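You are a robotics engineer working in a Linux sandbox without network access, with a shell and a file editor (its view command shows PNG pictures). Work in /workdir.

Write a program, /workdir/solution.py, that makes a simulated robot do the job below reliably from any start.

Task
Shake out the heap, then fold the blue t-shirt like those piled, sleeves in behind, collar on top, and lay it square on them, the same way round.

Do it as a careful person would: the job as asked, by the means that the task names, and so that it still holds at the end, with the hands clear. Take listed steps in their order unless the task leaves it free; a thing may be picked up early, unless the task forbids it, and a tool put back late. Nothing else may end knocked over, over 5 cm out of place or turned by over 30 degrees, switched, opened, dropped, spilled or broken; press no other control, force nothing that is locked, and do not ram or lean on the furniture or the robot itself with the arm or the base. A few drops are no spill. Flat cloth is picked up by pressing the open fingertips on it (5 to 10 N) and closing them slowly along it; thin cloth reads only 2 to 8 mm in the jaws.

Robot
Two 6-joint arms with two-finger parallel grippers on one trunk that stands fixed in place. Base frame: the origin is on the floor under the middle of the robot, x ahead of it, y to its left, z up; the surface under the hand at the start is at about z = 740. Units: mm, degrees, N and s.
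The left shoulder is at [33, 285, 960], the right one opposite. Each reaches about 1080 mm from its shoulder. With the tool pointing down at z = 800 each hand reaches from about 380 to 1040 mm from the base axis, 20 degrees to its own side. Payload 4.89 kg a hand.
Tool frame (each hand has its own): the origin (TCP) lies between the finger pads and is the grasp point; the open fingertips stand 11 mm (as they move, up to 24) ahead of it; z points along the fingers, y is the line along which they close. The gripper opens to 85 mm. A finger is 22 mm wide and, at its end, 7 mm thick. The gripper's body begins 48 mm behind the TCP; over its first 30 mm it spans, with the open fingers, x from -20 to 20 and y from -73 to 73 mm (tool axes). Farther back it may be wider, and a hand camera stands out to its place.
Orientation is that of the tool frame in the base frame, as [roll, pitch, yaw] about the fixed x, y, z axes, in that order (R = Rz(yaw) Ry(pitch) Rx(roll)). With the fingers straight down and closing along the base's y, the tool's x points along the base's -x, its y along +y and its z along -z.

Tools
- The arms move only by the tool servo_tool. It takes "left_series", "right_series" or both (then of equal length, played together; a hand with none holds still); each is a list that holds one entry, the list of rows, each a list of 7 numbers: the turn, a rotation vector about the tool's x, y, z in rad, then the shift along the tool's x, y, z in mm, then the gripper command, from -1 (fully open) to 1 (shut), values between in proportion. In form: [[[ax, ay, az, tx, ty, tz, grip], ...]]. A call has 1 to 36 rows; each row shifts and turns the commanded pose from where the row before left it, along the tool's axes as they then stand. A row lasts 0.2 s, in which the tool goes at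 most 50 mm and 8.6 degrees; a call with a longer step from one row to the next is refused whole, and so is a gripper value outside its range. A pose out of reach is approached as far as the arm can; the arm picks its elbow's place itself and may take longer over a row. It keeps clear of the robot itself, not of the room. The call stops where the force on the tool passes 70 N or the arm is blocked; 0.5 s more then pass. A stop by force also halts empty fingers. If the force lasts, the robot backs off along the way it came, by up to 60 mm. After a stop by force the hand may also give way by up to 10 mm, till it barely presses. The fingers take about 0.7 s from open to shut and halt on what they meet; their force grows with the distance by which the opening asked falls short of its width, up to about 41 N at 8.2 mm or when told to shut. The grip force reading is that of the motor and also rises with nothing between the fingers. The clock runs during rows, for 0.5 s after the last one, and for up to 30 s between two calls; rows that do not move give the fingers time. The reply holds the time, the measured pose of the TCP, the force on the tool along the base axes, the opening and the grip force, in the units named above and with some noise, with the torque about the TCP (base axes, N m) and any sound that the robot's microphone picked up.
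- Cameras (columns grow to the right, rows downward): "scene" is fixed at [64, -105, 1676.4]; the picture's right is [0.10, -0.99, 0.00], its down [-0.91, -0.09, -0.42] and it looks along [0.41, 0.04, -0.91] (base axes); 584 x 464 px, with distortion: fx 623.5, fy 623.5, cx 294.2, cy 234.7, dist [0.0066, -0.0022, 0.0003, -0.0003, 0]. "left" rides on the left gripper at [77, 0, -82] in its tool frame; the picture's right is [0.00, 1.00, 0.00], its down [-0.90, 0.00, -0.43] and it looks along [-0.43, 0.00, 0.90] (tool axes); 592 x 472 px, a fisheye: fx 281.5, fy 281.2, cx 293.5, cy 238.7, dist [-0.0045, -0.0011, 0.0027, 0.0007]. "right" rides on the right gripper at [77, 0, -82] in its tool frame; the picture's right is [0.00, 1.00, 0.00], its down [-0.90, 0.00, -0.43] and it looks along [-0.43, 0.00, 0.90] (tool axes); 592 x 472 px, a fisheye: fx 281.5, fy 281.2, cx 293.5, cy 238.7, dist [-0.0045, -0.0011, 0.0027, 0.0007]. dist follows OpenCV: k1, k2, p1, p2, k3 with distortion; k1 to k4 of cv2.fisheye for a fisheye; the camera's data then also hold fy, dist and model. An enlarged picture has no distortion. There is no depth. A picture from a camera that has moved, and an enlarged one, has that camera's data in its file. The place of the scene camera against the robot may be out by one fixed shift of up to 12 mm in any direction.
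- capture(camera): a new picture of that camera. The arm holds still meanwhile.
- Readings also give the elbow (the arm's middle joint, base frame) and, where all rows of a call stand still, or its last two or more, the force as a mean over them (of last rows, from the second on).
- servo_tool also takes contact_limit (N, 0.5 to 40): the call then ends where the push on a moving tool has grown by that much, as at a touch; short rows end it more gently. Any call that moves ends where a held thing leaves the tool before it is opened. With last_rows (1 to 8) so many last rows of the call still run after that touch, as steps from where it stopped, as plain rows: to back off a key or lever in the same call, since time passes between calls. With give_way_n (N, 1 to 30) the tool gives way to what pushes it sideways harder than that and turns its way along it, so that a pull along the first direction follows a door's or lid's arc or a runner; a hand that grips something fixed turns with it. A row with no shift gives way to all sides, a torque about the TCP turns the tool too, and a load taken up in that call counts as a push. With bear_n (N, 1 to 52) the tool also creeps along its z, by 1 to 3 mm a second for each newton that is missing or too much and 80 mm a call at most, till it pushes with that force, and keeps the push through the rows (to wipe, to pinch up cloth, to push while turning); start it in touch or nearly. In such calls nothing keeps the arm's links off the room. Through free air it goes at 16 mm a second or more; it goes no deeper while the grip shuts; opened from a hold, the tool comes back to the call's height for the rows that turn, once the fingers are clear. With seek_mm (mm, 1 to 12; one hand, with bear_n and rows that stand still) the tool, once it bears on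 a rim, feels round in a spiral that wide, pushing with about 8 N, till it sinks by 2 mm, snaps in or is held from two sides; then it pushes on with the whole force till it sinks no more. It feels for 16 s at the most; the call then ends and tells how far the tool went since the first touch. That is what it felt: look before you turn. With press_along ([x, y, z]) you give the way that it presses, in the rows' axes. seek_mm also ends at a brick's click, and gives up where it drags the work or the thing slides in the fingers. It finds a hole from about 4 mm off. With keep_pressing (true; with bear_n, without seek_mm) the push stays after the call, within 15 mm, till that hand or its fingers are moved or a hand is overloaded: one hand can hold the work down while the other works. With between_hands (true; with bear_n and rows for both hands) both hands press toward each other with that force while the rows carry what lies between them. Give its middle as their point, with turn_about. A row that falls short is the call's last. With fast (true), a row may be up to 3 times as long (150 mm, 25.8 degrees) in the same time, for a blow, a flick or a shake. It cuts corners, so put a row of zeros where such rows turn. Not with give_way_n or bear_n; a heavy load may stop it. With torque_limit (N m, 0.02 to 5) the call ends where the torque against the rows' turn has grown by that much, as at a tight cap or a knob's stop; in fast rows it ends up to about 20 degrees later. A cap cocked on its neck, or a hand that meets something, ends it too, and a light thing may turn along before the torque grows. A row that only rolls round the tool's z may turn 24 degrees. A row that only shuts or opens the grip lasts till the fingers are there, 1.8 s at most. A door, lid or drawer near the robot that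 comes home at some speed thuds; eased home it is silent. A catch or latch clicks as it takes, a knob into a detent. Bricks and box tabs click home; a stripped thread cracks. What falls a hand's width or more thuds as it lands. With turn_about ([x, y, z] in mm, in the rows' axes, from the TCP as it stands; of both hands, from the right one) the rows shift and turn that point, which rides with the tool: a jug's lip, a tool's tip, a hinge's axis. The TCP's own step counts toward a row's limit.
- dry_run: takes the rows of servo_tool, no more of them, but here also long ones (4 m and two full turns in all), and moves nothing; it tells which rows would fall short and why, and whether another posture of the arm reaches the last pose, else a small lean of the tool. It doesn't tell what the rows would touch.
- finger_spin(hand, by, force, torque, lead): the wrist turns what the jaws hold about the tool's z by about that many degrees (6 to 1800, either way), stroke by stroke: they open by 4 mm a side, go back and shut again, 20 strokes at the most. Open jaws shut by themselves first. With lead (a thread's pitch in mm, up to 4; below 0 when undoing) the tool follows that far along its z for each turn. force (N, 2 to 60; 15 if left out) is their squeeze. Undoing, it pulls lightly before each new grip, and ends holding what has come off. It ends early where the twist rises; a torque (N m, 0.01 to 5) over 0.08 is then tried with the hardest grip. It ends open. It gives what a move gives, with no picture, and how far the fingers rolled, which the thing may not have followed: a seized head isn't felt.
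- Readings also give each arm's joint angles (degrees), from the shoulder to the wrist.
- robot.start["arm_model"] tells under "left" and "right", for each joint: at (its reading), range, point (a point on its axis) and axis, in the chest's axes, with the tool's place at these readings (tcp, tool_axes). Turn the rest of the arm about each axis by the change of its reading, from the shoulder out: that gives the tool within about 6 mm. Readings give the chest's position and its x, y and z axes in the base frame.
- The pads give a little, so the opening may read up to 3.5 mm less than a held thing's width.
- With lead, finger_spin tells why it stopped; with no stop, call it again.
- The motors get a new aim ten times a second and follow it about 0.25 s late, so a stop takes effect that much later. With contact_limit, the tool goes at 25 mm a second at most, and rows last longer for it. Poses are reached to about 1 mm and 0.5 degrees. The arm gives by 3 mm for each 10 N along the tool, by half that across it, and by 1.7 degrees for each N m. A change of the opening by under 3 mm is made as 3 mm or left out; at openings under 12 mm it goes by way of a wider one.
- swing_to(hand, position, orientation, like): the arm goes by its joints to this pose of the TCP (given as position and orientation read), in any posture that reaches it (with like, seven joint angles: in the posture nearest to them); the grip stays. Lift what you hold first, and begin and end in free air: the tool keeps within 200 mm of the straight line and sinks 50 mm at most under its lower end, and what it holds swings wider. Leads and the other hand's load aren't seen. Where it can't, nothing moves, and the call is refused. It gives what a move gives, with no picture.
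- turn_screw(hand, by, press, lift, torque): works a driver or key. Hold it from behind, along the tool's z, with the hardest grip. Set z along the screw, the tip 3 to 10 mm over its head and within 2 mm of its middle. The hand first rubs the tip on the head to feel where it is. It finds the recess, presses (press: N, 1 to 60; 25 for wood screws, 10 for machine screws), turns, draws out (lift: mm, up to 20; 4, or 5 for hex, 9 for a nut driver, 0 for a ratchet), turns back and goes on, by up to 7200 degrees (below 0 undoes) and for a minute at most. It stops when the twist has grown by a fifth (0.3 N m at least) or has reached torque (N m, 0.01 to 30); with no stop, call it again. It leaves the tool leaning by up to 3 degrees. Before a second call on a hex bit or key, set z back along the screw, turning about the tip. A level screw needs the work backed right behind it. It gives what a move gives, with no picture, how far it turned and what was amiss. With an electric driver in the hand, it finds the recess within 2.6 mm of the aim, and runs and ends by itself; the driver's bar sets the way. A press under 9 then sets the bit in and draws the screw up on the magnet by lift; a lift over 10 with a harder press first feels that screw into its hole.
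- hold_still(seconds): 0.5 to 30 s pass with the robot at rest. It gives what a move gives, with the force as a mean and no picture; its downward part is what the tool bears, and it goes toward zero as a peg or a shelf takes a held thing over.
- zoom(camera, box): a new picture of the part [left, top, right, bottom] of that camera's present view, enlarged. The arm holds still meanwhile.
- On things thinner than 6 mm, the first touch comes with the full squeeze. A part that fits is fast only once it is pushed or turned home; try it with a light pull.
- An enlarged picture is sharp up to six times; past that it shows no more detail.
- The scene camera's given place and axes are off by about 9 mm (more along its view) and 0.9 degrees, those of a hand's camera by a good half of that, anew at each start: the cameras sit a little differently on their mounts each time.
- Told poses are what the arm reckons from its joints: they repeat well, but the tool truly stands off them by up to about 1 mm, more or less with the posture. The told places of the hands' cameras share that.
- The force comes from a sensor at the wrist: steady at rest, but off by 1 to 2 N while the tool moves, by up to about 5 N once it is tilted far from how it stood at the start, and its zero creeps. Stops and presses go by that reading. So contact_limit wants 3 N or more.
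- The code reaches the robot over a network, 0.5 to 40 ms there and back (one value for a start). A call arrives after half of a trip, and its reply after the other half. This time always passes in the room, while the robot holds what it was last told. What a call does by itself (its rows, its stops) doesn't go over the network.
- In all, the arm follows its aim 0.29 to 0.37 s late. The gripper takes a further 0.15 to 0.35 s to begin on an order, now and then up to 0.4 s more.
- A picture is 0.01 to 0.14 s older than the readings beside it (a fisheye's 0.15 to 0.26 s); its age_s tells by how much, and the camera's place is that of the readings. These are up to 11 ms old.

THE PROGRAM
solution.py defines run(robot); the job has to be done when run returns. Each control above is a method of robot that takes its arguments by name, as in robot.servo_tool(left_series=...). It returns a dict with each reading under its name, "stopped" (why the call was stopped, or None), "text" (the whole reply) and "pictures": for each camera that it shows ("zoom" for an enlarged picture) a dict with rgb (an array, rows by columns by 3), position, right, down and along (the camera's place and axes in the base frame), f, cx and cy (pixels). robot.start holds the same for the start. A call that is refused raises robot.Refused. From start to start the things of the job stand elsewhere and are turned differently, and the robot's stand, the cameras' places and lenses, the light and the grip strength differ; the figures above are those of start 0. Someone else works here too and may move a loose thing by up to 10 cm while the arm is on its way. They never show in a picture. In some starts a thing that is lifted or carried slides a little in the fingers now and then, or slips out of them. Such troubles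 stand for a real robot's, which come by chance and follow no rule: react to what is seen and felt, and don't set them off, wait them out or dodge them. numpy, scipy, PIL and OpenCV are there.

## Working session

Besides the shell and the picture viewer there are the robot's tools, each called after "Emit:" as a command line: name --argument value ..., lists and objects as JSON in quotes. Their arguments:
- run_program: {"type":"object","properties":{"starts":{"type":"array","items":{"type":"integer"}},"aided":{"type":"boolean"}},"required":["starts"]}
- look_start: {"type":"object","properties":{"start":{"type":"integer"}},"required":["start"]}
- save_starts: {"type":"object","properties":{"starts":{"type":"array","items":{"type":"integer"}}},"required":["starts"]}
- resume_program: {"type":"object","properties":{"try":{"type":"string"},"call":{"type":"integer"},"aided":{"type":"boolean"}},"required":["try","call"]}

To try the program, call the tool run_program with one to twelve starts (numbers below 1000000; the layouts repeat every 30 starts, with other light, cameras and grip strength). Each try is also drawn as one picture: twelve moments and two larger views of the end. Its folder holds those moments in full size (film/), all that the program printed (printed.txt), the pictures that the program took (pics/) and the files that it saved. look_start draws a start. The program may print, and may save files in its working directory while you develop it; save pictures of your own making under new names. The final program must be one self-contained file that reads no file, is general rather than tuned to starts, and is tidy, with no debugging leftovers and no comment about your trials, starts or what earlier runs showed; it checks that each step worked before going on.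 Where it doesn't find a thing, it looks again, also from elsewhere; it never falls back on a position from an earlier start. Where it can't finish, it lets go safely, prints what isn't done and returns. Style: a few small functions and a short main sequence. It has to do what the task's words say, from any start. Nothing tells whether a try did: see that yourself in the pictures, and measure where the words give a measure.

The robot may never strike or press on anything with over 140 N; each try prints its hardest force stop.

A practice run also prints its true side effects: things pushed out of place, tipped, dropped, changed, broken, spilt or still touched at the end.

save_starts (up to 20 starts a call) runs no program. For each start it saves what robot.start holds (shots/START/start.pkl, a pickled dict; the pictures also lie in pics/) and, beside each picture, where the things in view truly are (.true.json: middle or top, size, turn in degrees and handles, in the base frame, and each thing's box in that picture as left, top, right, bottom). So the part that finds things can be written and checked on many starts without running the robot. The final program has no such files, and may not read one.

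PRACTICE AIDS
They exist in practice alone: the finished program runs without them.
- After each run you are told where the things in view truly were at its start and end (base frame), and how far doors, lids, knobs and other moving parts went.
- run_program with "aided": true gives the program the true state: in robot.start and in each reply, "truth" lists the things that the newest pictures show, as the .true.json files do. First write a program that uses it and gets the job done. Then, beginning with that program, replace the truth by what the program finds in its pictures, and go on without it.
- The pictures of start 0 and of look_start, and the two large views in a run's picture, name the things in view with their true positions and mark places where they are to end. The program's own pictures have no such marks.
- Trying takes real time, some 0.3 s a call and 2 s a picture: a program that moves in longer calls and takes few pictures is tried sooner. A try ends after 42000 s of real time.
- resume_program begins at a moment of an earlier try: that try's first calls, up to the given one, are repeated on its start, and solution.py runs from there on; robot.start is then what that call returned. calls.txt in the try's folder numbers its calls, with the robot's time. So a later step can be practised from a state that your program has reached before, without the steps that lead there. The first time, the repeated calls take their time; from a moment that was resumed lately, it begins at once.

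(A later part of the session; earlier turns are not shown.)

```bash
cd /workdir; cat dev/p4_do.py
```

```text
# ---------------------------------------------------------------- handling

def look_poses(bench):
    """Both cameras look down on the free part of the table, each from its own end."""
    middle = (max(bench.near, 330) + bench.far) / 2 - 40
    y = bench.pile.left + 170
    return {LEFT: pose(LEFT, (min(middle, 780), bench.left - 210), TABLE + 340, -90),
            RIGHT: pose(RIGHT, (min(middle, farthest(RIGHT, y, 790)), y), TABLE + 340, 90),
            "grip": dict.fromkeys(HANDS, OPEN)}


def high_poses(x):
    """Both cameras look over the whole table."""
    return {h: pose(h, (x, 260 * SIDE[h]), TABLE + 460, 0) for h in HANDS} | {"grip": dict.fromkeys(HANDS, OPEN)}


def above(hand, xy, yaw):
    """The pose that puts this hand's camera over xy."""
    return {hand: pose(hand, xy + CAMERA * unit(yaw), TABLE + 360, yaw)}


def calibrate(arms, hand, xy):
    """Find how the camera sits on its mount: its error changes sign when the hand makes half a turn."""
    middles = []
    for yaw in (90 * SIDE[hand], -90 * SIDE[hand]):
        arms.go(above(hand, xy, yaw))
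        mask = largest(blue_parts(plan([arms.picture(hand)], TABLE + 30)) & (np.linalg.norm(GRID - xy, axis=2) < 250))
        middles.append(GRID[mask].mean(0) if mask.any() else np.full(2, np.nan))
    error = (middles[0] - middles[1]) / 2
    note("mount", hand, error)  #DBG
    if np.linalg.norm(error) < 17:
        arms.mount[hand] += arms.tool(hand)[1].inv().apply([*error, 0])


def aside(bench):
    """The right hand out of the left one's way."""
    return {RIGHT: pose(RIGHT, (max(bench.pile.centre[0], 600), bench.pile.centre[1] - 80), TABLE + 380, 0)}


def survey(arms, x):
    """Find table, pile and shirt from high up, and calibrate the cameras on them."""
    arms.go(high_poses(x))
    pics = arms.pictures()
    bench = Bench(pics)
    arms.corner = np.array([bench.far, bench.left])
    heap = Shirt(pics, bench, TABLE + 55).points.mean(0)
    arms.go(aside(bench))
    calibrate(arms, LEFT, heap)
    arms.go({LEFT: look_poses(bench)[LEFT]})
    calibrate(arms, RIGHT, bench.pile.centre)
    bench.pile = Pile(arms.picture(RIGHT), bench.pile.centre)
    arms.go(look_poses(bench))
    return bench


def let_go(arms, hands, slide, *after, rise=4):
    """Open a little, slide off the cloth, which brushes its edge flat, and rise."""
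    ends = {h: (p[:2] + slide, p[2] + rise, p[3]) for h in hands for p in [arms.pose[h]]}
    arms.go({"grip": dict.fromkeys(hands, 30.0)}, dict(arms.poses(ends), step=25),
            arms.poses({h: (xy - slide / 3, z + 80, yaw) for h, (xy, z, yaw) in ends.items()}), *after)


def touch_height(p, opening):
    """How far above a surface this pose stands when its lowest fingertip touches."""
    x, y = np.abs(attitude(p).as_matrix()[2, :2])
    return 11 * x + opening / 2 * y - tips_back(opening)


def tips_back(opening):
    """How far the fingertips have drawn back at this opening."""
    return max(opening - 12, 0) ** 2 / 410


def press(arms, aims, force):
    """Feel for the surface under each aim; gives the poses that push on it with this force."""
    rest = {h: arms.force(h)[2] for h in aims}
    aims = {h: p - [0, 0, GIVE * 6, 0, 0, 0] for h, p in aims.items()}
    feeling = list(aims)
    for _ in range(10):
        arms.go({h: aims[h] for h in feeling}, {}, {})
        push = {h: arms.force(h)[2] - rest[h] for h in feeling}
        note("press", *[f"{h} {aims[h][2]:.1f} {push[h]:.1f}" for h in feeling])  #DBG
        aims |= {h: aims[h] - [0, 0, GIVE * (force - push[h]), 0, 0, 0] for h in feeling}
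        feeling = [h for h in feeling if not 2.5 < push[h] < 2 * force]
        if not feeling:
            break
    return aims


def pinch(arms, spots, z=TABLE + 2, bite=BITE, inward=None, ledge=0.0, least=THIN, meanwhile=()):
    """Press the open fingertips on the cloth at each hand's (xy, yaw) and close them along it.

    The fingertip on the side of `inward` stays where it is, so that the cloth there is not dragged;
    the other one runs `ledge` lower, so that it takes up the edge of the lowest layer too.
    A hand that holds no more than `least` tries again with a wider bite."""
    spots = {h: (xy, level_yaw(h, xy, yaw)) for h, (xy, yaw) in spots.items()}

    def over(height):
        return arms.poses({h: (xy, z + height, yaw) for h, (xy, yaw) in spots.items()}, level=height < 60)

    def closing(p, opening):
        jaws = unit(p[3] + 90)
        jaws *= 0.65 if inward is None else np.sign(jaws @ inward)
        heel = ledge / (max(opening, 30) + 7)
        return np.r_[jaws * (bite - opening) / 2, -tips_back(opening) - heel * opening / 2, 0, jaws * np.degrees(heel)]

    for bite, height, force in ((bite, 100, 8), (min(bite + 14, 84), 30, 10), (min(bite + 24, 84), 30, 10)):
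        arms.go(dict(over(height), grip=dict.fromkeys(spots, bite), **dict(meanwhile)), dict(over(14), step=70), {})
        aims = {h: p + closing(p, bite) + [0, 0, touch_height(p, 0), 0, 0, 0] for h, p in over(0).items()}
        pressed = {h: p - closing(p, bite) for h, p in press(arms, aims, force).items()}
        arms.go(*[{h: p + closing(p, opening) for h, p in pressed.items()} | {"grip": dict.fromkeys(spots, opening)}
                  for opening in (*np.linspace(bite, 13, int(bite / 6)), 0.0)], {})
        spots = {h: spot for h, spot in spots.items() if not arms.holds(h, least)}
        if not spots:
            return
    raise Trouble("the pinch took too little cloth")


def pinch_pair(arms, points, inward=None):
    """Pinch with both hands so that both ridges run along the line between them."""
    line = (bearing(points[LEFT] - points[RIGHT]) + 90) % 360 - 90
    at_edge = points[LEFT][1] > arms.corner[1] - 100 and abs(line - 90) > 25
    pinch(arms, {LEFT: (points[LEFT], -90 if at_edge else line - 180), RIGHT: (points[RIGHT], line)}, inward=inward)
    return Hold(arms, {LEFT: -180, RIGHT: 0})


class Hold:
    """Both hands on the cloth: the line between them is carried about as one."""

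    def __init__(self, arms, yaw=None):
        left, right = arms.pose[LEFT], arms.pose[RIGHT]
        self.centre, self.z = (left + right)[:2] / 2, (left + right)[2] / 2
        self.span, self.angle = np.linalg.norm((left - right)[:2]), (bearing(left - right) + 90) % 360 - 90
        self.arms, self.yaw = arms, yaw or {h: arms.pose[h][3] - self.angle for h in HANDS}

    def to(self, centre=None, z=None, step=90, **changes):
        """A leg to a new place."""
        vars(self).update(changes)
        self.centre = self.centre if centre is None else np.asarray(centre, float)
        self.z = self.z if z is None else z
        half = unit(self.angle) * self.span / 2
        places = {h: (self.centre + SIDE[h] * half, self.z, self.angle + self.yaw[h]) for h in HANDS}
        return dict(self.arms.poses(places), step=step)

    def go(self, *legs):
        self.arms.go(*legs)
        if not all(self.arms.holds(h) for h in HANDS):
            raise Trouble("the cloth slipped from the fingers")

    def lift(self, centre, z, angle=90):
        start, turn = np.r_[self.centre, self.z + 50], angle - self.angle
        legs = [self.to(z=self.z + 50)]
        for share in (0.33, 0.67, 1):
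            place = start + (np.r_[centre, z] - start) * [share, share, min(1, 1.25 * share)]
            legs.append(self.to(place[:2], place[2], angle=angle - turn * (1 - share)))
        return legs

    def pull(self):
        return (self.arms.force(RIGHT) - self.arms.force(LEFT))[:2] @ unit(self.angle) / 2

    def stretch(self, most):
        """Draw the hands apart until the cloth between them is taut."""
        slack = self.pull()
        while self.span < most and self.pull() - slack < TAUT:
            step = 35 if self.pull() - slack < 0.6 else 15
            self.go(self.to(self.centre - unit(self.angle) * step / 2, span=self.span + step))
            note("stretch", self.span, self.pull(), slack)  #DBG

    def shake(self):
        z = self.z
        return [self.to(z=z + rise, step=130) for rise in (110, 0, 110, 0)]


def berth(bench, span):
    """The y of a hold's middle and its span, so that it fits between the pile and the table's end."""
    first, last = bench.pile.left + 55, bench.left - 20
    span = min(span, last - first)
    return first + np.clip((last - first - span - 45) * 0.6, 0, 30) + span / 2, span


def trail(arms, bench, way):
    """Shake what the left hand holds and draw it out over the table, to the far left (way 1) or back (-1)."""
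    if way > 0:
        start = max(bench.near + 170, 450), bench.pile.left + 170
        end = min(bench.far - 110, 930), bench.left - 120
    else:
        start = min(bench.far - 130, farthest(LEFT, bench.left - 120, 815)), bench.left - 120
        end = max(bench.near + 55, 380), bench.pile.left + 70
    start, end, held = np.r_[start, TABLE + 800], np.r_[end, TABLE + 18], arms.pose[LEFT]
    course = bearing(way * (end - start))
    yaw = course - 180 * (abs(held[3] - course) > 90)

    def through(a, b, shares, yaws):
        return [arms.poses({LEFT: (p[:2], p[2], np.interp(s, (0, 1), yaws))}) for s in shares for p in [a + (b - a) * s]]

    rise = through(held[:3] + [0, 0, 60], start, (0, 0.35, 0.7, 1), (held[3], yaw))
    shake = [{LEFT: rise[-1][LEFT] - [0, 0, drop, 0, 0, 0], "step": 130} for drop in (260, 0, 260, 0, 0, 0)]
    arms.go(*rise, *shake)
    if not arms.holds(LEFT):
        raise Trouble("the cloth slipped from the fingers")
    arms.go(*through(start, end, (0.3, 0.6, 0.9, 1), (yaw, yaw)))
    let_go(arms, [LEFT], 15 * way * unit(course), {LEFT: look_poses(bench)[LEFT]} if way < 0 else {}, look_poses(bench))


def shake_heap(arms, bench, shirt):
    """Take the top of the heap in the left hand and shake it out."""
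    xy = shirt.middle()
    yaw = heading(LEFT, xy)
    for height in (84, 50):
        arms.go({LEFT: pose(LEFT, xy, TABLE + height + 100, yaw), "grip": {LEFT: 58.0}} | aside(bench),
                {LEFT: pose(LEFT, xy, TABLE + height, yaw), "step": 50}, {"grip": {LEFT: 0.0}})
        if arms.holds(LEFT):
            break
    else:
        pinch(arms, {LEFT: (xy, yaw)}, TABLE + 10)
    trail(arms, bench, 1)


def shake_by_tip(arms, bench, shirt, way):
    """Take the tip that lies farthest along `way` in the left hand and shake the shirt out by it."""
    xy = shirt.tip(LEFT, lambda p: p @ way)
    yaw = -90 if xy[1] > bench.left - 100 else (bearing(xy - shirt.points.mean(0)) + 120) % 180 - 120
    note("tip", xy, yaw)  #DBG
    pinch(arms, {LEFT: (xy, yaw)}, meanwhile=aside(bench))
    trail(arms, bench, -1)


def spread(arms, bench, hold, start, end, slant):
    """Lift what both hands hold, stretch and shake it, and lay it flat moving from x = start to x = end.

    The left hand keeps `slant` farther out than the right."""
    way, angle = np.sign(end - start), bearing([slant, 650])
    y, hold.span = berth(bench, hold.span - (30 if way > 0 else 0))
    hold.go(*hold.lift((min(start, farthest(RIGHT, bench.pile.left + 170, 930)), y), TABLE + DROP, angle))
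    hold.stretch(780)
    taut, middle = hold.span, hold.centre
    y, span = berth(bench, taut * unit(angle)[1])
    slope = min(DROP, abs(end - start) / 1.06 + 16)
    hold.go(hold.to(middle + 45 * unit(angle), span=taut - 90), *hold.shake(), hold.to(middle, span=taut),
            *hold.shake()[:2], hold.to((start, y), span=span / unit(angle)[1], step=45), hold.to(),
            hold.to(z=TABLE + slope, step=45), hold.to((end - way * 45, y), TABLE + 58, step=65),
            hold.to((end, y), TABLE + 16, step=35))
    let_go(arms, HANDS, np.array([22 * way, 0]), look_poses(bench))


def spread_by_ends(arms, bench, shirt, ways):
    """Spread the shirt by the tips that lie farthest along each hand's way; they end at the far edge."""
    ends = {h: shirt.tip(h, lambda p: p @ ways[h]) for h in HANDS}
    note("ends", ends)  #DBG
    right = min(bench.far - 112, farthest(RIGHT, bench.pile.left + 60, 965))
    left = min(bench.far - 112, farthest(LEFT, bench.left - 30, 1000), right + 130)
    end = (left + right) / 2
    spread(arms, bench, pinch_pair(arms, ends), max(end - DROP - 50, 320 + left - end), end, left - right)


def reachable(bench, points):
    return all(p is not None and bench.workable(p) and radius(h, p) < 1005 for h, p in points.items())


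def spread_by_side(arms, bench, points, slant=0, inward=None):
    """Spread the shirt by a shoulder and the hem, so that this side ends folded at the near edge."""
    note("side", points, slant)  #DBG
    end = max(bench.near + 48 + slant / 2, 350 - slant / 4)
    start = min(bench.far - 55 - slant / 2, farthest(RIGHT, bench.pile.left + 85, 990) + slant / 2, end + DROP + 30)
    spread(arms, bench, pinch_pair(arms, points, inward), start, end, slant)


def fold_far_side(arms, bench, flank, crease):
    """Turn the far side of the face-down shirt over onto its back."""
    yaw = bearing(crease[0] - crease[1])
    out, yaws = unit(yaw - 90), {LEFT: yaw - 180, RIGHT: yaw}
    points = {LEFT: flank.sleeve(), RIGHT: flank.hem_corner()}
    note("far side", points)  #DBG
    pinch(arms, {h: (points[h], yaws[h]) for h in HANDS}, inward=-out)
    start = {h: arms.pose[h] for h in HANDS}
    flap = {h: (p[:2] - crease[0]) @ out - WIDTH + ROLL for h, p in start.items()}
    arms.go(*[dict(arms.poses({h: (p[:2] - out * share * 2 * flap[h], TABLE + 15 + rise * flap[h],
                                   p[3] + share * (yaws[h] - p[3])) for h, p in start.items()}), step=40)
              for share, rise in ((0.03, 0.1), (0.25, 0.48), (0.5, 0.8), (0.8, 0.42), (1, 0))])
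    let_go(arms, HANDS, -55 * out, look_poses(bench), rise=-2)


def fold_in_half(arms, bench, strip):
    """Draw the strip within reach by its hem and turn its lower half over onto the upper."""
    up, side = strip.up, strip.widths[1] / 2 - 30
    points = {h: strip.shirt.last_cloth(strip.place(-SIDE[h] * side, strip.length - 80), -up, 17) for h in HANDS}
    note("half", points)  #DBG
    pinch(arms, {h: (p, bearing(up) - 90) for h, p in points.items()}, TABLE + 3, 46, up, ledge=2.5, least=3.4)
    hold, collar = Hold(arms), strip.collar
    held = (collar - hold.centre) @ up
    hang = held - LENGTH - ROLL
    limit = ARM_BASE[RIGHT][1] + np.sqrt(max(880 ** 2 - (collar[0] - side - ARM_BASE[RIGHT][0]) ** 2, 0))
    collar = collar - up * max(collar[1] - max(min(limit, 320), bench.pile.left + LENGTH + 45), 0)
    hold.go(hold.to(z=hold.z + 45, span=hold.span + 6, step=45),
            hold.to(collar - up * (LENGTH + 150), TABLE + hang, step=70), hold.to(collar - up * LENGTH, step=70), {})
    note("collar due", collar, "held", held, "hang", hang)  #DBG
    collar = Shirt(arms.pictures(), bench).neck(collar - up * 200, up)
    note("collar seen", collar)  #DBG
    end = collar - up * (LENGTH - hang - 4)
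    hold.go(hold.to(end - up * (hang - 50), TABLE + hang - 45, step=45), hold.to(end - up * 40, TABLE + 65, step=45),
            hold.to(end, TABLE + 18, step=30))
    clear = {RIGHT: pose(RIGHT, end + across(up) * side - up * 190, TABLE + 200, 20)}
    let_go(arms, HANDS, 55 * up, clear, look_poses(bench), rise=-5)


def close_look(arms, bench, xy):
    """Measure the packet at xy and the pile, each from straight above."""
    arms.go(above(RIGHT, bench.pile.centre, -90), above(LEFT, xy, -90))
    bench.pile = Pile(arms.picture(RIGHT), bench.pile.centre)
    return Strip(Shirt([arms.picture(LEFT)], bench, TABLE + 10), boxed=True)


def pinch_packet(arms, packet):
    """Pinch the shoulders of the face-down packet together with the hem that lies on them."""
    hem = 2 * packet.length + ROLL - HEM[1]
    inner, side = np.clip(hem + 16, 70, max(97, hem + 8)), min(packet.widths[0], WIDTH + 10) / 2 - 24
    bite = min(inner - 6, 80)
    points = {h: packet.place(-SIDE[h] * side, inner - bite / 2) for h in HANDS}
    note("pins", points, "hem", hem, "inner", inner, "bite", bite)  #DBG
    arms.go({LEFT: pose(LEFT, points[LEFT] + [40, 40], TABLE + 250, -20)})
    pinch(arms, {h: (p, bearing(packet.up) - 90) for h, p in points.items()}, TABLE + 7, bite, -packet.up, 7.0, 6.0)
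    snap(arms, "pinched", HANDS)  #DBG
    return Hold(arms)


def lay_on_pile(arms, bench, packet):
    """Lift the packet by its collar end and draw it face up over the pile's near edge onto the pile."""
    pile, hold = bench.pile, pinch_packet(arms, packet)
    note("pile", pile.centre, pile.angle, pile.length, pile.width)  #DBG
    up, (down, leftward) = unit(pile.angle), turned(packet.collar - hold.centre, -bearing(packet.up))
    angle = pile.angle + 90 - np.degrees(np.arcsin(unit(hold.angle) @ packet.up))
    fold, hang = pile.centre - up * packet.length / 2 + across(up) * leftward, packet.length - down
    start = fold - up * np.clip(fold[0] - hold.span / 2 * up[1] - 215, 30, 70)
    end, z = fold + up * (hang + 4), pile.top + hang
    hold.go(hold.to(z=hold.z + 40, step=40, span=hold.span + 4), hold.to(hold.centre - packet.up * 170, z - 15, step=70),
            *hold.lift(start, z + 45, angle)[1:], hold.to(), hold.to())
    hold.go(hold.to(z=z - 18, step=24), hold.to(fold + up * 10, z - 24, step=28),
            hold.to(end - up * 65, pile.top + 66, step=45), hold.to(end, pile.top + 34, step=19),
            hold.to(z=pile.top + 24))
    snap(arms, "landed", HANDS)  #DBG
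    ends = arms.poses({h: (within(h, p[:2] + 56 * up, 1036), pile.top + 16, p[3]) for h, p in arms.pose.items()})
    arms.go({"grip": dict.fromkeys(HANDS, 30.0)},
            dict({h: p + [0, 0, touch_height(p, 30), 0, 0, 0] for h, p in ends.items()}, step=20))
    snap(arms, "swept", HANDS)  #DBG
    arms.go(arms.poses({h: (p[:2], pile.top + 110, p[3]) for h, p in arms.pose.items()}),
            hold.to(end - up * 60, pile.top + 220) | {"grip": dict.fromkeys(HANDS, OPEN)},
            {LEFT: look_poses(bench)[LEFT]}, above(RIGHT, pile.centre, -90))


def take_off_pile(arms, bench, shift):
    """Pinch the shirt that lies on the pile, `shift` from its middle, and draw it out over the table."""
    xy = np.maximum(bench.pile.centre + turned(shift, bench.pile.angle), [510, -np.inf])
    arms.go({RIGHT: pose(RIGHT, (max(xy[0] - 100, 480), xy[1] - 330), TABLE + 380, 0)})
    pinch(arms, {LEFT: (xy, heading(LEFT, xy))}, bench.pile.top + 4)
    trail(arms, bench, 1)


def put_down(arms, bench):
    """After trouble: lay down whatever is still held, over the free part of the table, and go back to look."""
    held = [h for h in HANDS if arms.holds(h) and arms.pose[h][2] > TABLE + 40]
    free = [h for h in HANDS if h not in held]
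    if free:
        arms.go({"grip": dict.fromkeys(free, 40.0)},
                arms.poses({h: (p[:2], max(p[2], TABLE + 150), p[3]) for h in free for p in [arms.pose[h]]}))
    if held == [LEFT]:
        arms.go(aside(bench))
        return trail(arms, bench, 1)
    if held:
        y = bench.pile.left + 130
        apart = np.linalg.norm((arms.pose[LEFT] - arms.pose[RIGHT])[:2]) if LEFT in held else np.inf
        ys = {RIGHT: y, LEFT: min(y + apart, bench.left - 100)}
        x = max(bench.near + 150, 450)
        arms.go(arms.poses({h: ((x, ys[h]), TABLE + 480, -90 * SIDE[h]) for h in HANDS}),
                arms.poses({h: ((min(x + 330, 880), ys[h]), TABLE + 20, -90 * SIDE[h]) for h in held}))
        return let_go(arms, held, np.array([15, 0]), look_poses(bench))
    arms.go(look_poses(bench))
```

```bash
cd /workdir; cat dev/p5_main.py; cat dev/debug.py
```

```text
# ---------------------------------------------------------------- choosing the next step

def finish(arms, bench, shirt):
    """Lay the packet on the pile and see whether it lies square there; None if it is not neat enough to go there."""
    packet, step = close_look(arms, bench, shirt.points.mean(0)), None
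    tell_strip(packet); note("neat", packet.neat(LENGTH - 3))  #DBG
    if packet.neat(LENGTH - 3):
        lay_on_pile(arms, bench, packet)
        snap(arms, "end", ("scene",))  #DBG
        pics = arms.pictures()
        step = "pile" if bench.pile.is_topped(pics[1]) and not loose_shirt(pics, bench, bench.pile.top) else "astray"
        for p in (above(RIGHT, bench.pile.centre, 90), {RIGHT: pose(RIGHT, bench.pile.centre + [90, -200], TABLE + 170, 90)}):  #DBG
            arms.go(p); snap(arms, "turned", (RIGHT,))  #DBG
    arms.go(look_poses(bench))
    return step


def fold_strip(arms, bench, shirt):
    """Fold the strip in half if it is neat, else let its far side fall open again; None if it is no strip."""
    strip = Strip(shirt)
    tell_strip(strip); note("neat", strip.neat(HEM[1] + 8))  #DBG
    if strip.neat(HEM[1] + 8):
        fold_in_half(arms, bench, strip)
        return "half"
    if strip.length > 600:
        spread_by_side(arms, bench, {h: shirt.tip(h, lambda p: p @ [-1, SIDE[h]]) for h in HANDS})
        return "near side"


def fold_side(arms, bench, flank, last):
    """The step for a shirt that lies flat with its collar to the left; None if it is out of reach."""
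    face_up = flank.lettering > 200
    if last == "near side" and not face_up and flank.sleeve() is not None:
        crease = flank.crease()
        if crease is not None and reachable(bench, {RIGHT: flank.hem_corner()}):
            fold_far_side(arms, bench, flank, crease)
            return "far side"
    shoulder, hem = (WIDTH / 2 - 3, WIDTH / 2 - 12) if face_up else (176, 140)
    points = {LEFT: flank.shoulder(shoulder), RIGHT: flank.hem(hem)}
    if reachable(bench, points):
        spread_by_side(arms, bench, points, 0, -flank.out)
        return "near side" if face_up else "side"


def spread_by_flank(arms, bench, shirt, done):
    """The step for a shirt of which a shoulder can be made out; None if there is none."""
    flanks = [f for f in shirt.flanks() if f.score > 0.69]
    tell(shirt)  #DBG
    if flanks and flanks[0].up @ unit(105) < 0:
        shake_by_tip(arms, bench, shirt, -flanks[0].up - [0.3, 0])
        return "tip"
    flanks = [f for f in flanks if f.up @ unit(105) > 0]
    for f in flanks:
        if f.side == -1 and f.square() and f.up[1] > 0.85 and (step := fold_side(arms, bench, f, done[-1])):
            return step
    choices = [({LEFT: f.shoulder(out), RIGHT: f.hem_corner()}, 54) for out in (160, 125) for f in flanks]
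    for points, slant in choices + [(shirt.free_side() if done[-1] == "ends" else None, 0)]:
        if points and reachable(bench, points):
            spread_by_side(arms, bench, points, slant)
            return "side"


def open_out(arms, bench, shirt, done):
    """The step for a shirt in no known shape: it is shaken out by its tips."""
    (axis, extent), last = shirt.axis(), done[-1]
    stuck = done[-3:] == ["ends"] * 3 or done[-6:] == ["side"] * 6
    if last == "tip" and (extent > 520 or done[-2:] == ["tip"] * 2):
        spread_by_ends(arms, bench, shirt, {LEFT: axis, RIGHT: -axis})
        return "ends"
    if last in ("ends", "side") and extent > 620 and shirt.area > 160000 and not stuck:
        way = 1 if last == "ends" else -1
        spread_by_ends(arms, bench, shirt, {LEFT: unit(90 + 24 * way), RIGHT: unit(-90 + 25 * way)})
        return "ends"
    shake_by_tip(arms, bench, shirt, axis if last == "tip" else unit(195) if done.count("tip") % 3 == 2 else -axis)
    return "tip"


def begin(arms, bench, pics, done):
    """Shake the shirt out from wherever it lies; it is looked for from high up too."""
    heap = loose_shirt(pics, bench, TABLE + 55)
    if not heap:
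        arms.go(high_poses(VIEWS[len(done) % 3]))
        heap = loose_shirt(arms.pictures(), bench, TABLE + 55)
    if heap:
        shake_heap(arms, bench, heap)
    elif "half" in done:
        take_off_pile(arms, bench, ((-60, 70), (40, 70), (-60, 0))[len(done) % 3])
    else:
        raise Trouble("the shirt is not in view")
    return "heap"


def advance(arms, bench, done):
    """Look at the shirt and do what its state calls for. Gives the name of that step."""
    pics, last = arms.pictures(), done[-1]
    shirt = loose_shirt(pics, bench)
    note("=== look", done, *(("extent", shirt.axis()[1], "area", len(shirt.points) * 4) if shirt else ()))  #DBG
    if not shirt or shirt.axis()[1] < 360 or last in ("survey", "astray", "trouble"):
        return begin(arms, bench, pics, done)
    if last == "half":
        return finish(arms, bench, shirt) or begin(arms, bench, pics, done)
    return (last == "far side" and fold_strip(arms, bench, shirt)
            or done[-6:] != ["side"] * 6 and spread_by_flank(arms, bench, shirt, done)
            or open_out(arms, bench, shirt, done))


def recover(arms, bench):
    for _ in range(3):
        try:
            return put_down(arms, bench)
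        except Trouble as why:
            print("While letting go:", why)
            note("TROUBLE2", why)  #DBG


def run(robot):
    robot, t0 = Logged(robot), time.time()  #DBG
    arms, bench, done, troubles = Arms(robot), None, ["survey"], 0
    for steps_left in range(STEPS, 0, -1):
        if done[-1] == "pile" or troubles == 5 or done[-1] == "astray" and steps_left < 9:
            break
        if time.time() - t0 > LIMIT + (3500 if done[-1] in ("near side", "far side", "half") else 0) or done[-1] == "astray" and not REDO:  #DBG
            snap(arms, "timeout", HANDS); break  #DBG
        try:
            bench = bench or survey(arms, VIEWS[troubles % 3])
            note(bench.near, bench.far, bench.left, bench.pile.centre, bench.pile.angle, bench.pile.left)  #DBG
            done.append(advance(arms, bench, done))
            troubles = 0
        except Trouble as why:
            print("Looking again:", why)
            note("TROUBLE", why); snap(arms, "trouble", ("scene",))  #DBG
            troubles += 1
            if bench:
                done += ["trouble"] * (troubles > 1)
                recover(arms, bench)
    note("finished", done, time.time() - t0)  #DBG
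    print("Steps:", ", ".join(done))
    print({"pile": "The shirt lies folded on the pile.",
           "astray": "Not done: the shirt is folded, but it does not lie square on the pile."}
          .get(done[-1], "Not done: the shirt is not folded and laid on the pile."))


import pickle, time
np.set_printoptions(precision=1, suppress=True, linewidth=200)
def note(*a):
    with open('log.txt', 'a') as f: print(*[round(float(x), 2) if isinstance(x, (float, np.floating)) else x for x in a], file=f)
def snap(arms, tag, cams=('scene', 'right')):
    note('snap', tag)
    for c in cams: arms.picture(c)
class Logged:
    def __init__(s, robot):
        s.r, s.start, s.Refused, s.n, s.t = robot, robot.start, robot.Refused, 0, robot.start.get('time', 0); s.t0 = time.time()
    def servo_tool(s, **k):
        t = time.time(); r = s.r.servo_tool(**k); s.n += 1
        n = len(next(v for a, v in k.items() if 'series' in a)[0])
        note(f"#{s.n} rows {n}{' bear' if 'bear_n' in k else ''} t={r['time']:.1f} (+{r['time']-s.t:.1f}) real {time.time()-t:.0f}",
             *[f"|{h[0]} {np.round(r[h+'_position']).astype(int)} F{np.array(r[h+'_force'])} w{r[h+'_grip_width']:.1f}" for h in HANDS if h+'_series' in k], r['stopped'] or '')
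        if True: open('texts.txt', 'a').write(f"#{s.n}\n{r['text']}\n")
        s.t = r['time']; return r
    def keep(s, r, c):
        s.n += 1; tr = [t for t in r.get('truth') or [] if 'works' in t['name']]
        if type(s.r).__name__ != 'Mock':
            pickle.dump(dict(pic=r['pictures'][c], truth=tr[0] if tr else None, time=r.get('time')), open(f'c{s.n:03d}_{c}.pkl', 'wb'))
        note(f'#{s.n} cap {c}', *([np.array(tr[0]['own_corners']).astype(int).tolist(), tr[0]['neck'], tr[0]['lies_open']] if tr and c == 'right' else []))
        return r
    def capture(s, camera): return s.keep(s.r.capture(camera=camera), camera)
    def zoom(s, **k): return s.keep(s.r.zoom(**k), 'zoom')
    def __getattr__(s, k): return getattr(s.r, k)
def tell(shirt):
    fl = shirt.flanks()
    for f in fl: note('flank', f.side, 'score', f.score, 'share', f.match.share, f.match.origin, f.match.angle, 'corner', f.corner and f.corner.share, f.square(), 'letters', f.lettering)
    return fl
def tell_strip(s):
    note('strip', s.collar, bearing(s.up), 'len', s.length, 'w', s.widths, 'bulge', s.bulge, 'skew', s.skew, 'letters', len(s.shirt.lettering) * 4)
LIMIT, REDO = 7500, False
```

```bash
cd /workdir; mkdir -p dev/bak031; cp dev/p*.py dev/debug.py dev/bak031/; for f in t16 t19 t20 t22 r0 r4 mkr.sh t15; do echo "=== $f"; cat dev/$f.py 2>/dev/null || cat dev/$f; done; ls runs | tail -40
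```

```text
=== t16
# calibration views
import sys,glob,pickle,re,os; sys.path[:0]=['/workdir','/workdir/dev']
import numpy as np, solution as S, looks as L, cv2
from show import tile
from tv import topview
ims=[]
for run in sys.argv[1:]:
    for n in (6,8,11,13):
        p=L.pic(run,n)['pic']; xy=np.array(p['position'][:2])
        b=S.plan([p],770); m=S.largest(S.blue_parts(b)&(np.linalg.norm(S.GRID-xy,axis=2)<250))
        print(run,n,np.round(p['position']),np.round(p['along'],2),S.GRID[m].mean(0),m.sum()*4)
        x,y=map(int,xy); im=topview(run,[n],(x-280,x+280),(y-280,y+280),770,1.2); ims.append(im)
tile(ims,4)
=== t19
# hem line finder
import sys,glob,pickle,re,os; sys.path[:0]=['/workdir','/workdir/dev']
import numpy as np, solution as S, looks as L, cv2
from show import tile,label
from scipy.ndimage import maximum_filter1d
def lines(pic, points):
    u, v, _ = S.project(pic, points)
    grey = np.log(np.asarray(pic["rgb"], np.float32).sum(2) + 9)
    shade = cv2.remap(grey, u.astype("f4"), v.astype("f4"), cv2.INTER_CUBIC)
    shade = cv2.GaussianBlur(shade, (0, 0), sigmaX=3, sigmaY=0.7)
    return np.minimum(np.roll(shade, 4, 0), np.roll(shade, -4, 0)) - shade
ims=[]
for d in sorted(sum([glob.glob('/workdir/runs/'+p) for p in sys.argv[1:]],[])):
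    log=open(d+'/log.txt').read(); run=d.split('/')[-1]
    m=re.search(r'#(\d+) cap left\n(?:#.*\n)?strip.* len 3\d\d',log)
    if not m: continue
    p=L.pic(run,m[1])['pic']
    try: st=S.Strip(S.Shirt([p],L.bench(run),750),True)
    except Exception as e: print(run,e); continue
    D,O=np.meshgrid(np.arange(20,140.),np.arange(120,-121.,-1),indexing='ij')
    P=np.dstack([st.collar-D[...,None]*st.up+O[...,None]*S.across(st.up),0*D+754])
    r=lines(p,P)
    g=np.clip(r,0,0.03)[15:-6,::4]
    tot=[g[:,0]]
    for c in g.T[1:]:
        t=tot[-1]; tot.append(c+np.maximum(t,maximum_filter1d(t,3)-0.004))
    k=[int(np.argmax(tot[-1]))]
    for t in tot[-2::-1]:
        lo=max(k[-1]-1,0); w=t[lo:k[-1]+2]-0.004*(np.arange(lo,min(k[-1]+2,len(t)))!=k[-1]); k.append(lo+int(np.argmax(w)))
    k=np.array(k[::-1]); print(run,round(st.length),k[[1,-2]]+35-14,round(tot[-1].max()/len(k),4))
    im=cv2.cvtColor(np.clip(r*3000+60,0,255).astype('u1'),cv2.COLOR_GRAY2BGR); im=cv2.resize(im,None,fx=2.5,fy=2.5)
    for j,y in enumerate(k): cv2.circle(im,(int(j*10),int((y+15.5)*2.5)),1,(0,0,255),-1)
    ims.append(label(im,run[9:]))
tile(ims,3)
=== t20
# collar zone on the pile, in the frame of the print
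import sys,glob,pickle,re,os; sys.path[:0]=['/workdir','/workdir/dev']
import numpy as np, solution as S, looks as L, cv2
from show import tile,label
from lay import LAY
Lr={v[0]:v for v in LAY.values()}
def finals(pats):
  for d in sorted(sum([glob.glob('/workdir/runs/'+p) for p in pats],[])):
    if not os.path.exists(d+'/log.txt'): continue
    log=open(d+'/log.txt').read(); run=d.split('/')[-1]
    for m in re.finditer(r'snap end\n(?:.*\n){1,2}?#(\d+) cap right',log):
        p=L.pic(run,m[1])['pic']; _,_,px,py,a=Lr[int(run.split('start')[1])%30]
        blue=S.plan([p],800); mask=S.filled(S.blue_parts(blue)); t=S.lettering(blue,mask); t=t[np.linalg.norm(t-[px,py],axis=1)<130]
        if len(t)<200: continue
        own=S.turned(t-t.mean(0),-a); a2=a-np.degrees(np.arctan(np.polyfit(own[:,1],own[:,0],1)[0]))
        yield run,p,t.mean(0),a2
if __name__=='__main__':
  ims=[]
  for run,p,c,a in finals(sys.argv[1:]):
    U,O=np.meshgrid(np.arange(210,20.,-1),np.arange(160,-161.,-1),indexing='ij')
    P=np.dstack([c+S.turned(np.dstack([U,O]),a),0*U+797]); u,v,_=S.project(p,P)
    rgb=cv2.remap(p['rgb'][:,:,::-1].copy(),u.astype('f4'),v.astype('f4'),cv2.INTER_CUBIC)
    g=cv2.GaussianBlur(np.log(rgb.astype('f4').sum(2)+9),(0,0),1.0)
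    r=cv2.morphologyEx(g,cv2.MORPH_BLACKHAT,cv2.getStructuringElement(cv2.MORPH_ELLIPSE,(9,9)))
    im=np.vstack([rgb,cv2.cvtColor(np.clip(r*2500,0,255).astype('u1'),cv2.COLOR_GRAY2BGR)])
    ims.append(label(cv2.resize(im,None,fx=1.25,fy=1.25),run[:3]+'_'+run[9:]))
  tile(ims,5)
=== t22
import sys,glob,pickle,re,os; sys.path[:0]=['/workdir','/workdir/dev']
import numpy as np, solution as S, looks as L, cv2
from show import tile,label
from t20 import finals
def lines(pic, points):
    u, v, _ = S.project(pic, points)
    grey = np.log(np.asarray(pic["rgb"], np.float32).sum(2) + 9)
    shade = cv2.remap(grey, u.astype("f4"), v.astype("f4"), cv2.INTER_CUBIC)
    shade = cv2.GaussianBlur(shade, (0, 0), sigmaX=2, sigmaY=0.7)
    return np.minimum(np.roll(shade, 4, 0), np.roll(shade, -4, 0)) - shade
ims=[]
for run,p,c,a in finals(['02[2-8]*','03*']):
    U,O=np.meshgrid(np.arange(170,70.,-1),np.arange(130,-131.,-1),indexing='ij')
    r=lines(p,np.dstack([c+S.turned(np.dstack([U,O]),a),0*U+797]))
    arc=86+80*(np.abs(O)/86)**2.3
    zone=(U>90)&(U<150)&(np.abs(O)<115)&(U<86+80*(np.maximum(np.abs(O)-14,0)/86)**2.3-5)
    print(run,[[int(np.sum(zone&(s*O>0)&(r>t))) for s in(1,-1)] for t in(0.03,0.045,0.06)])
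    im=cv2.cvtColor(np.clip(r*3000+30,0,255).astype('u1'),cv2.COLOR_GRAY2BGR); im[...,2]|=(zone*70).astype('u1')
    ims.append(label(cv2.resize(im,None,fx=2,fy=2),run[:3]+'_'+run[9:]))
tile(ims,3)
=== r0


def resumed(robot, length):
    """State of 021_start42 at call 81; finishes the half fold."""
    arms = Arms(Logged(robot))
    bench = Bench.__new__(Bench); bench.near, bench.far, bench.left = 378.0, 1088.0, 666.0
    pile = bench.pile = Pile.__new__(Pile)
    pile.centre, pile.angle, pile.left, pile.length, pile.width, pile.top = np.array([717.5, -312.5]), -5.68, -154.65, 355, 280, TABLE + 45
    arms.corner = np.array([bench.far, bench.left])
    arms.mount[LEFT] = attitude([0, 0, 0, -90, 0, 0]).inv().apply([-2.1, -4.7, 0])
    arms.mount[RIGHT] = attitude([0, 0, 0, 90, 0, 0]).inv().apply([1.4, 7.1, 0])
    hold, up, side, held, collar = Hold(arms), unit(UP), 106, 639.05, np.array([529.9, 323.5])
    hang = held - length - ROLL
    end = collar - up * (length - hang - 4)
    hold.go(hold.to(end - up * (hang - 50), TABLE + hang - 45, step=45), hold.to(end - up * 40, TABLE + 65, step=45),
            hold.to(end, TABLE + 18, step=30))
    clear = {RIGHT: pose(RIGHT, end + across(up) * side - up * 190, TABLE + 200, 20)}
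    let_go(arms, HANDS, 55 * up, clear, rise=-5)
    packet = close_look(arms, bench, collar - up * 175); tell_strip(packet)
    return arms, bench, packet


def views(arms, bench):
    pile = bench.pile
    snap(arms, "end", ("scene",))
    note("topped", pile.is_topped(arms.picture(RIGHT)))
    for p in (above(RIGHT, pile.centre, 90), {RIGHT: pose(RIGHT, pile.centre + [90, -200], TABLE + 170, 90)}):
        arms.go(p); snap(arms, "turned", (RIGHT,))
UP = 89.62
=== r4


def run(robot):
    arms, bench, packet = resumed(robot, 383)
    try:
        lay_on_pile(arms, bench, packet)
    except Trouble as why:
        note("TROUBLE", why); snap(arms, "trouble", ("scene", "left", "right")); return
    views(arms, bench)
=== mkr.sh
cd /workdir/dev; cat p1_arms.py p2_see.py p3_shirt.py p4_do.py p5_main.py debug.py r0.py $1 > ../solution.py
=== t15
# truth of the end state in the pile's frame
import sys,glob,pickle,re,os; sys.path[:0]=['/workdir','/workdir/dev']
import numpy as np, solution as S
from lay import LAY
Lr={v[0]:v for v in LAY.values()}
for d in sorted(sum([glob.glob('/workdir/runs/'+p) for p in sys.argv[1:]],[])):
    if not os.path.exists(d+'/log.txt'): continue
    log=open(d+'/log.txt').read()
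    if 'snap landed' not in log: continue
    fs=[f for f in sorted(glob.glob(d+'/c*_right.pkl'))]
    t=[x for x in (pickle.load(open(f,'rb'))['truth'] for f in fs[-4:]) if x][-1]
    _,_,px,py,a=Lr[int(d.split('start')[1])%30]
    o=lambda p:np.round(S.turned(np.array(p)[...,:2]-[px,py],-a)).astype(int).tolist()
    pins=re.findall(r'hem ([\d.]+) inner ([\d.]+)',log); ln=re.findall(r'len ([\d.]+)',log)
    print(d[14:],'L',ln[-1:] ,pins[-1:], 'c',o(t['centre']),'corners',o(t['corners']),'neck',o(t['neck']),t['neck'][2],'top',t['top_z'],'open',t['lies_open'])
019_start56
020_start31
020_start33
020_start42
021_start31
021_start33
021_start34
021_start42
021_start49
021_start56
022_start42
023_start42
024_start42
025_start0
025_start1
025_start2
025_start24
025_start26
025_start7
026_start42
027_start42
028_start42
029_start0
029_start1
029_start14
029_start24
029_start26
029_start28
030_start61
030_start69
030_start74
030_start84
030_start86
030_start88
031_start114
031_start118
031_start62
031_start67
031_start70
031_start80
```

```bash
cd /workdir; cat dev/st.py; grep -v "^#\|^press\|^stretch" runs/031_start67/log.txt | cut -c1-200 | head -120
```

```text
# all looks of tries as rows of top views: st.py res run_start[:from:to] ...
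import sys,re; sys.path.insert(0,'/workdir/dev')
from show import *
from tv import topview
res=float(sys.argv[1]); rows=[]
for arg in sys.argv[2:]:
    run,*r=arg.split(':'); L=open(f'/workdir/runs/{run}/log.txt').read().split('\n')
    near,far,left=map(float,[l for l in L if re.match(r'\d',l)][0].split()[:3]); row=[]
    looks=[]
    for i,l in enumerate(L):
        m=re.match(r'#(\d+) cap left',l)
        if m and 'cap right' in L[i+1] and (L[i+2].startswith('===') or L[i-1].startswith('snap')):
            t=re.findall(r"'(\w+)'",L[i+2]) if L[i+2].startswith('===') else [L[i-1][5:]]
            looks.append((int(m[1]),t[-1] if t else 'start'))
    for n,t in looks[slice(*map(int,r)) if r else slice(1,None)]:
        im=topview(run,[n,n+1],(int(far)-700,int(far)+20),(int(left)-880,int(left)+20),745,res)
        cv2.putText(im,f'{run[-2:]} {t}',(45,20),0,0.55,(0,0,255),2); row.append(im)
    rows.append(row)
n=max(map(len,rows)); n=min(n,int(1900/rows[0][0].shape[1])); ims=[]
for r in rows: ims+=r+[r[0]*0]*(-len(r)%n)
tile(ims,n)
mount left [10.6 -5.1]
mount right [2.4 6.4]
190.0 898.0 556.0 [ 498.5 -408.9] -11.25 -240.61
=== look ['survey'] extent 281.89 area 41144
190.0 898.0 556.0 [ 498.5 -408.9] -11.25 -240.61
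=== look ['survey', 'heap'] extent 547.2 area 79536
flank 1 score -0.85 share 0.4 [526.3  27.7] 279.58 corner 0.0 False letters 0.0
flank -1 score -0.92 share 0.44 [820.6 345.5] 349.93 corner 0.0 False letters 0.0
tip [506.  72.] 48.82
190.0 898.0 556.0 [ 498.5 -408.9] -11.25 -240.61
=== look ['survey', 'heap', 'tip'] extent 723.25 area 135968
flank 1 score 0.38 share 0.77 [889.3 368.6] 59.58 corner 0.71 False letters 0.0
flank -1 score 0.26 share 0.47 [774.6 503.3] 46.39 corner 0.5 False letters 0.0
ends {'left': array([808., 386.]), 'right': array([ 394., -154.])}
190.0 898.0 556.0 [ 498.5 -408.9] -11.25 -240.61
=== look ['survey', 'heap', 'tip', 'ends'] extent 772.79 area 198440
flank 1 score 0.54 share 0.67 [842.5 523.2] 61.26 corner 0.5 False letters 0.0
flank -1 score 0.45 share 0.56 [541.9 475. ] 91.65 corner 0.58 False letters 0.0
ends {'left': array([634., 540.]), 'right': array([ 782., -162.])}
190.0 898.0 556.0 [ 498.5 -408.9] -11.25 -240.61
=== look ['survey', 'heap', 'tip', 'ends', 'ends'] extent 770.58 area 150544
flank 1 score 0.24 share 0.74 [533.5 363.7] 134.37 corner 0.58 False letters 0.0
flank -1 score 0.02 share 0.47 [454.4 316.8] 103.32 corner 0.58 False letters 0.0
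tip [ 794. -176.] -67.11
190.0 898.0 556.0 [ 498.5 -408.9] -11.25 -240.61
=== look ['survey', 'heap', 'tip', 'ends', 'ends', 'tip'] extent 759.05 area 123488
flank 1 score -0.53 share 0.4 [798.7 446.2] 92.05 corner 0.0 False letters 0.0
flank -1 score -0.69 share 0.35 [529.2 173.5] 175.15 corner 0.0 False letters 0.0
ends {'left': array([808., 386.]), 'right': array([ 394., -150.])}
190.0 898.0 556.0 [ 498.5 -408.9] -11.25 -240.61
=== look ['survey', 'heap', 'tip', 'ends', 'ends', 'tip', 'ends'] extent 775.19 area 193712
flank 1 score 0.57 share 0.72 [876.3 514.7] 63.92 corner 0.83 False letters 0.0
flank -1 score 0.53 share 0.7 [566.2 -70.9] 240.06 corner 0.83 False letters 0.0
ends {'left': array([620., 514.]), 'right': array([ 802., -184.])}
190.0 898.0 556.0 [ 498.5 -408.9] -11.25 -240.61
=== look ['survey', 'heap', 'tip', 'ends', 'ends', 'tip', 'ends', 'ends'] extent 758.02 area 137132
flank 1 score 0.01 share 0.33 [696.4 408.5] 105.95 corner 0.25 False letters 0.0
flank -1 score -0.05 share 0.23 [ 753.6 -105.9] 266.58 corner 0.96 False letters 0.0
tip [484.  66.] 33.98
190.0 898.0 556.0 [ 498.5 -408.9] -11.25 -240.61
=== look ['survey', 'heap', 'tip', 'ends', 'ends', 'tip', 'ends', 'ends', 'tip'] extent 772.08 area 103828
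flank -1 score -0.4 share 0.33 [620.4 598.7] 68.83 corner 0.5 False letters 0.0
flank 1 score -0.84 share 0.37 [772.4 223.2] 66.39 corner 0.29 False letters 4.0
ends {'left': array([804., 444.]), 'right': array([ 380., -142.])}
190.0 898.0 556.0 [ 498.5 -408.9] -11.25 -240.61
=== look ['survey', 'heap', 'tip', 'ends', 'ends', 'tip', 'ends', 'ends', 'tip', 'ends'] extent 759.39 area 197476
flank 1 score 0.79 share 0.95 [477.7 414.9] 133.96 corner 0.5 False letters 2256.0
flank -1 score 0.05 share 0.49 [336.  122.4] 173.03 corner 0.0 False letters 0.0
side {'left': array([408.4, 256.3]), 'right': array([ 790., -178.])} 54
TROUBLE stopped in row 10 (left hand): the force on the tool passed its limit at 70 N (the readings are from after the stop); the commanded pose is now the measured one
snap trouble
190.0 898.0 556.0 [ 498.5 -408.9] -11.25 -240.61
=== look ['survey', 'heap', 'tip', 'ends', 'ends', 'tip', 'ends', 'ends', 'tip', 'ends'] extent 770.84 area 199656
flank 1 score 0.58 share 0.74 [478.2 421.6] 132.48 corner 0.54 False letters 2544.0
flank -1 score -0.08 share 0.56 [392.  263.7] 160.88 corner 0.0 False letters 1776.0
ends {'left': array([552., 464.]), 'right': array([ 776., -182.])}
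snap timeout
finished ['survey', 'heap', 'tip', 'ends', 'ends', 'tip', 'ends', 'ends', 'tip', 'ends', 'ends'] 7541.65
```

```bash
cd /workdir; python dev/st.py 0.5 031_start67; grep -n "TROUBLE" -B14 -A8 runs/031_start67/log.txt | cut -c1-220
```

```text
175-stretch 794.04 3.25 0.75
176-#104 rows 25 t=217.9 (+5.8) real 147 |l [787 531 781] F[-1.5  0.1 -1.1] w4.0 |r [ 786 -185  781] F[-0.3  0.4  0.6] w4.0 
177-#105 rows 8 t=220.8 (+2.9) real 50 |l [ 573  347 1104] F[-0.9 -0.4 -0.7] w84.8 |r [ 574  -72 1104] F[-0.4 -0.4 -0.2] w85.2 
178-190.0 898.0 556.0 [ 498.5 -408.9] -11.25 -240.61
179-#106 cap left
180-#107 cap right [[815, -210, 743], [490, 65, 741], [776, 549, 742], [351, 68, 744]] [506.0, 415.0, 742.0] 0.58
181-=== look ['survey', 'heap', 'tip', 'ends', 'ends', 'tip', 'ends', 'ends', 'tip', 'ends'] extent 759.39 area 197476
182-flank 1 score 0.79 share 0.95 [477.7 414.9] 133.96 corner 0.5 False letters 2256.0
183-flank -1 score 0.05 share 0.49 [336.  122.4] 173.03 corner 0.0 False letters 0.0
184-side {'left': array([408.4, 256.3]), 'right': array([ 790., -178.])} 54
185-#108 rows 7 t=223.9 (+3.1) real 17 |l [406 255 781] F[-0.3 -0.3  0.1] w50.0 |r [ 788 -175  778] F[-0.2 -0.2  0.8] w50.4 
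186-#109 rows 3 t=225.2 (+1.3) real 40 |l [409 256 763] F[-1.6  0.   5.8] w50.0 |r [ 790 -177  765] F[-0.1 -0.2  6. ] w50.4 
187-press left 736.9 5.7 right 737.1 5.2
188-#110 rows 10 t=228.2 (+3.0) real 96 |l [423 266 767] F[-0.1 -1.   0.4] w4.0 |r [ 779 -188  769] F[0.2 1.1 3. ] w4.0 stopped in row 10 (left hand): the force on the tool passed its limit at 70 N (the readings are from
189:TROUBLE stopped in row 10 (left hand): the force on the tool passed its limit at 70 N (the readings are from after the stop); the commanded pose is now the measured one
190-snap trouble
191-#111 cap scene
192-#112 rows 3 t=230.1 (+1.9) real 46 |l [422 267 912] F[-0.5 -0.8 -0.9] w40.0 |r [ 780 -188  913] F[-0.3 -0.1 -0.2] w40.0 
193-#113 rows 4 t=231.6 (+1.5) real 3 |l [ 574  347 1104] F[ 0.   0.  -0.7] w85.2 |r [ 574  -71 1104] F[-0.5 -0.3  0.1] w85.2 
194-190.0 898.0 556.0 [ 498.5 -408.9] -11.25 -240.61
195-#114 cap left
196-#115 cap right [[801, -225, 750], [491, 67, 742], [766, 542, 743], [352, 102, 746]] [498.0, 412.0, 742.0] 0.57
197-=== look ['survey', 'heap', 'tip', 'ends', 'ends', 'tip', 'ends', 'ends', 'tip', 'ends'] extent 770.84 area 199656
```

View /workdir/out/m.png

```text
read_image /workdir/out/m.png failed: ret.returncode=1, ret.stderr=b'convert: the picture is 1800x15840 pixels; each side may be at most 4096\n'
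```

```bash
cd /workdir; python dev/st.py 2 031_start67; python -c "
from PIL import Image; print(Image.open('/workdir/out/m.png').size)"; grep -A25 "^#110" runs/031_start67/texts.txt | cut -c1-400 | head -40
```

```text
(1800, 1080)
#110
time: 228.2
left_position: [422.6, 266.5, 767.0]
left_orientation: [-179.9, -0.7, 131.4]
left_force: [-0.1, -1.0, 0.4]
left_torque: [0.08, -0.01, -0.02]
left_grip_width: 4.0
left_grasp_force: 10.3
left_joint angles: [3.3, 15.8, 0.0, 140.5, 155.7, 90.4, -45.3]
left_elbow: [174.9, 406.0, 1369.0]
right_position: [778.9, -188.0, 768.7]
right_orientation: [-179.8, -2.5, -48.9]
right_force: [0.2, 1.1, 3.0]
right_torque: [-0.09, 0.15, 0.03]
right_grip_width: 4.0
right_grasp_force: 43.2
right_joint angles: [8.3, 49.1, 0.0, 76.9, 127.5, 92.0, -122.8]
right_elbow: [377.0, -367.0, 1238.1]
left joints allow a turn about the tool's z of: [130.0, -220.0]
right joints allow a turn about the tool's z of: [290.0, -50.0]
chest position: [0.0, -0.1, 960.1]
chest axes: [[1.0, 0.0, 0.0001], [0.0, 1.0, 0.0], [-0.0001, 0.0, 1.0]]
stops so far: 1, the hardest at 70 N
stopped in row 10 (left hand): the force on the tool passed its limit at 70 N (the readings are from after the stop); the commanded pose is now the measured one
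#112
time: 230.1
```

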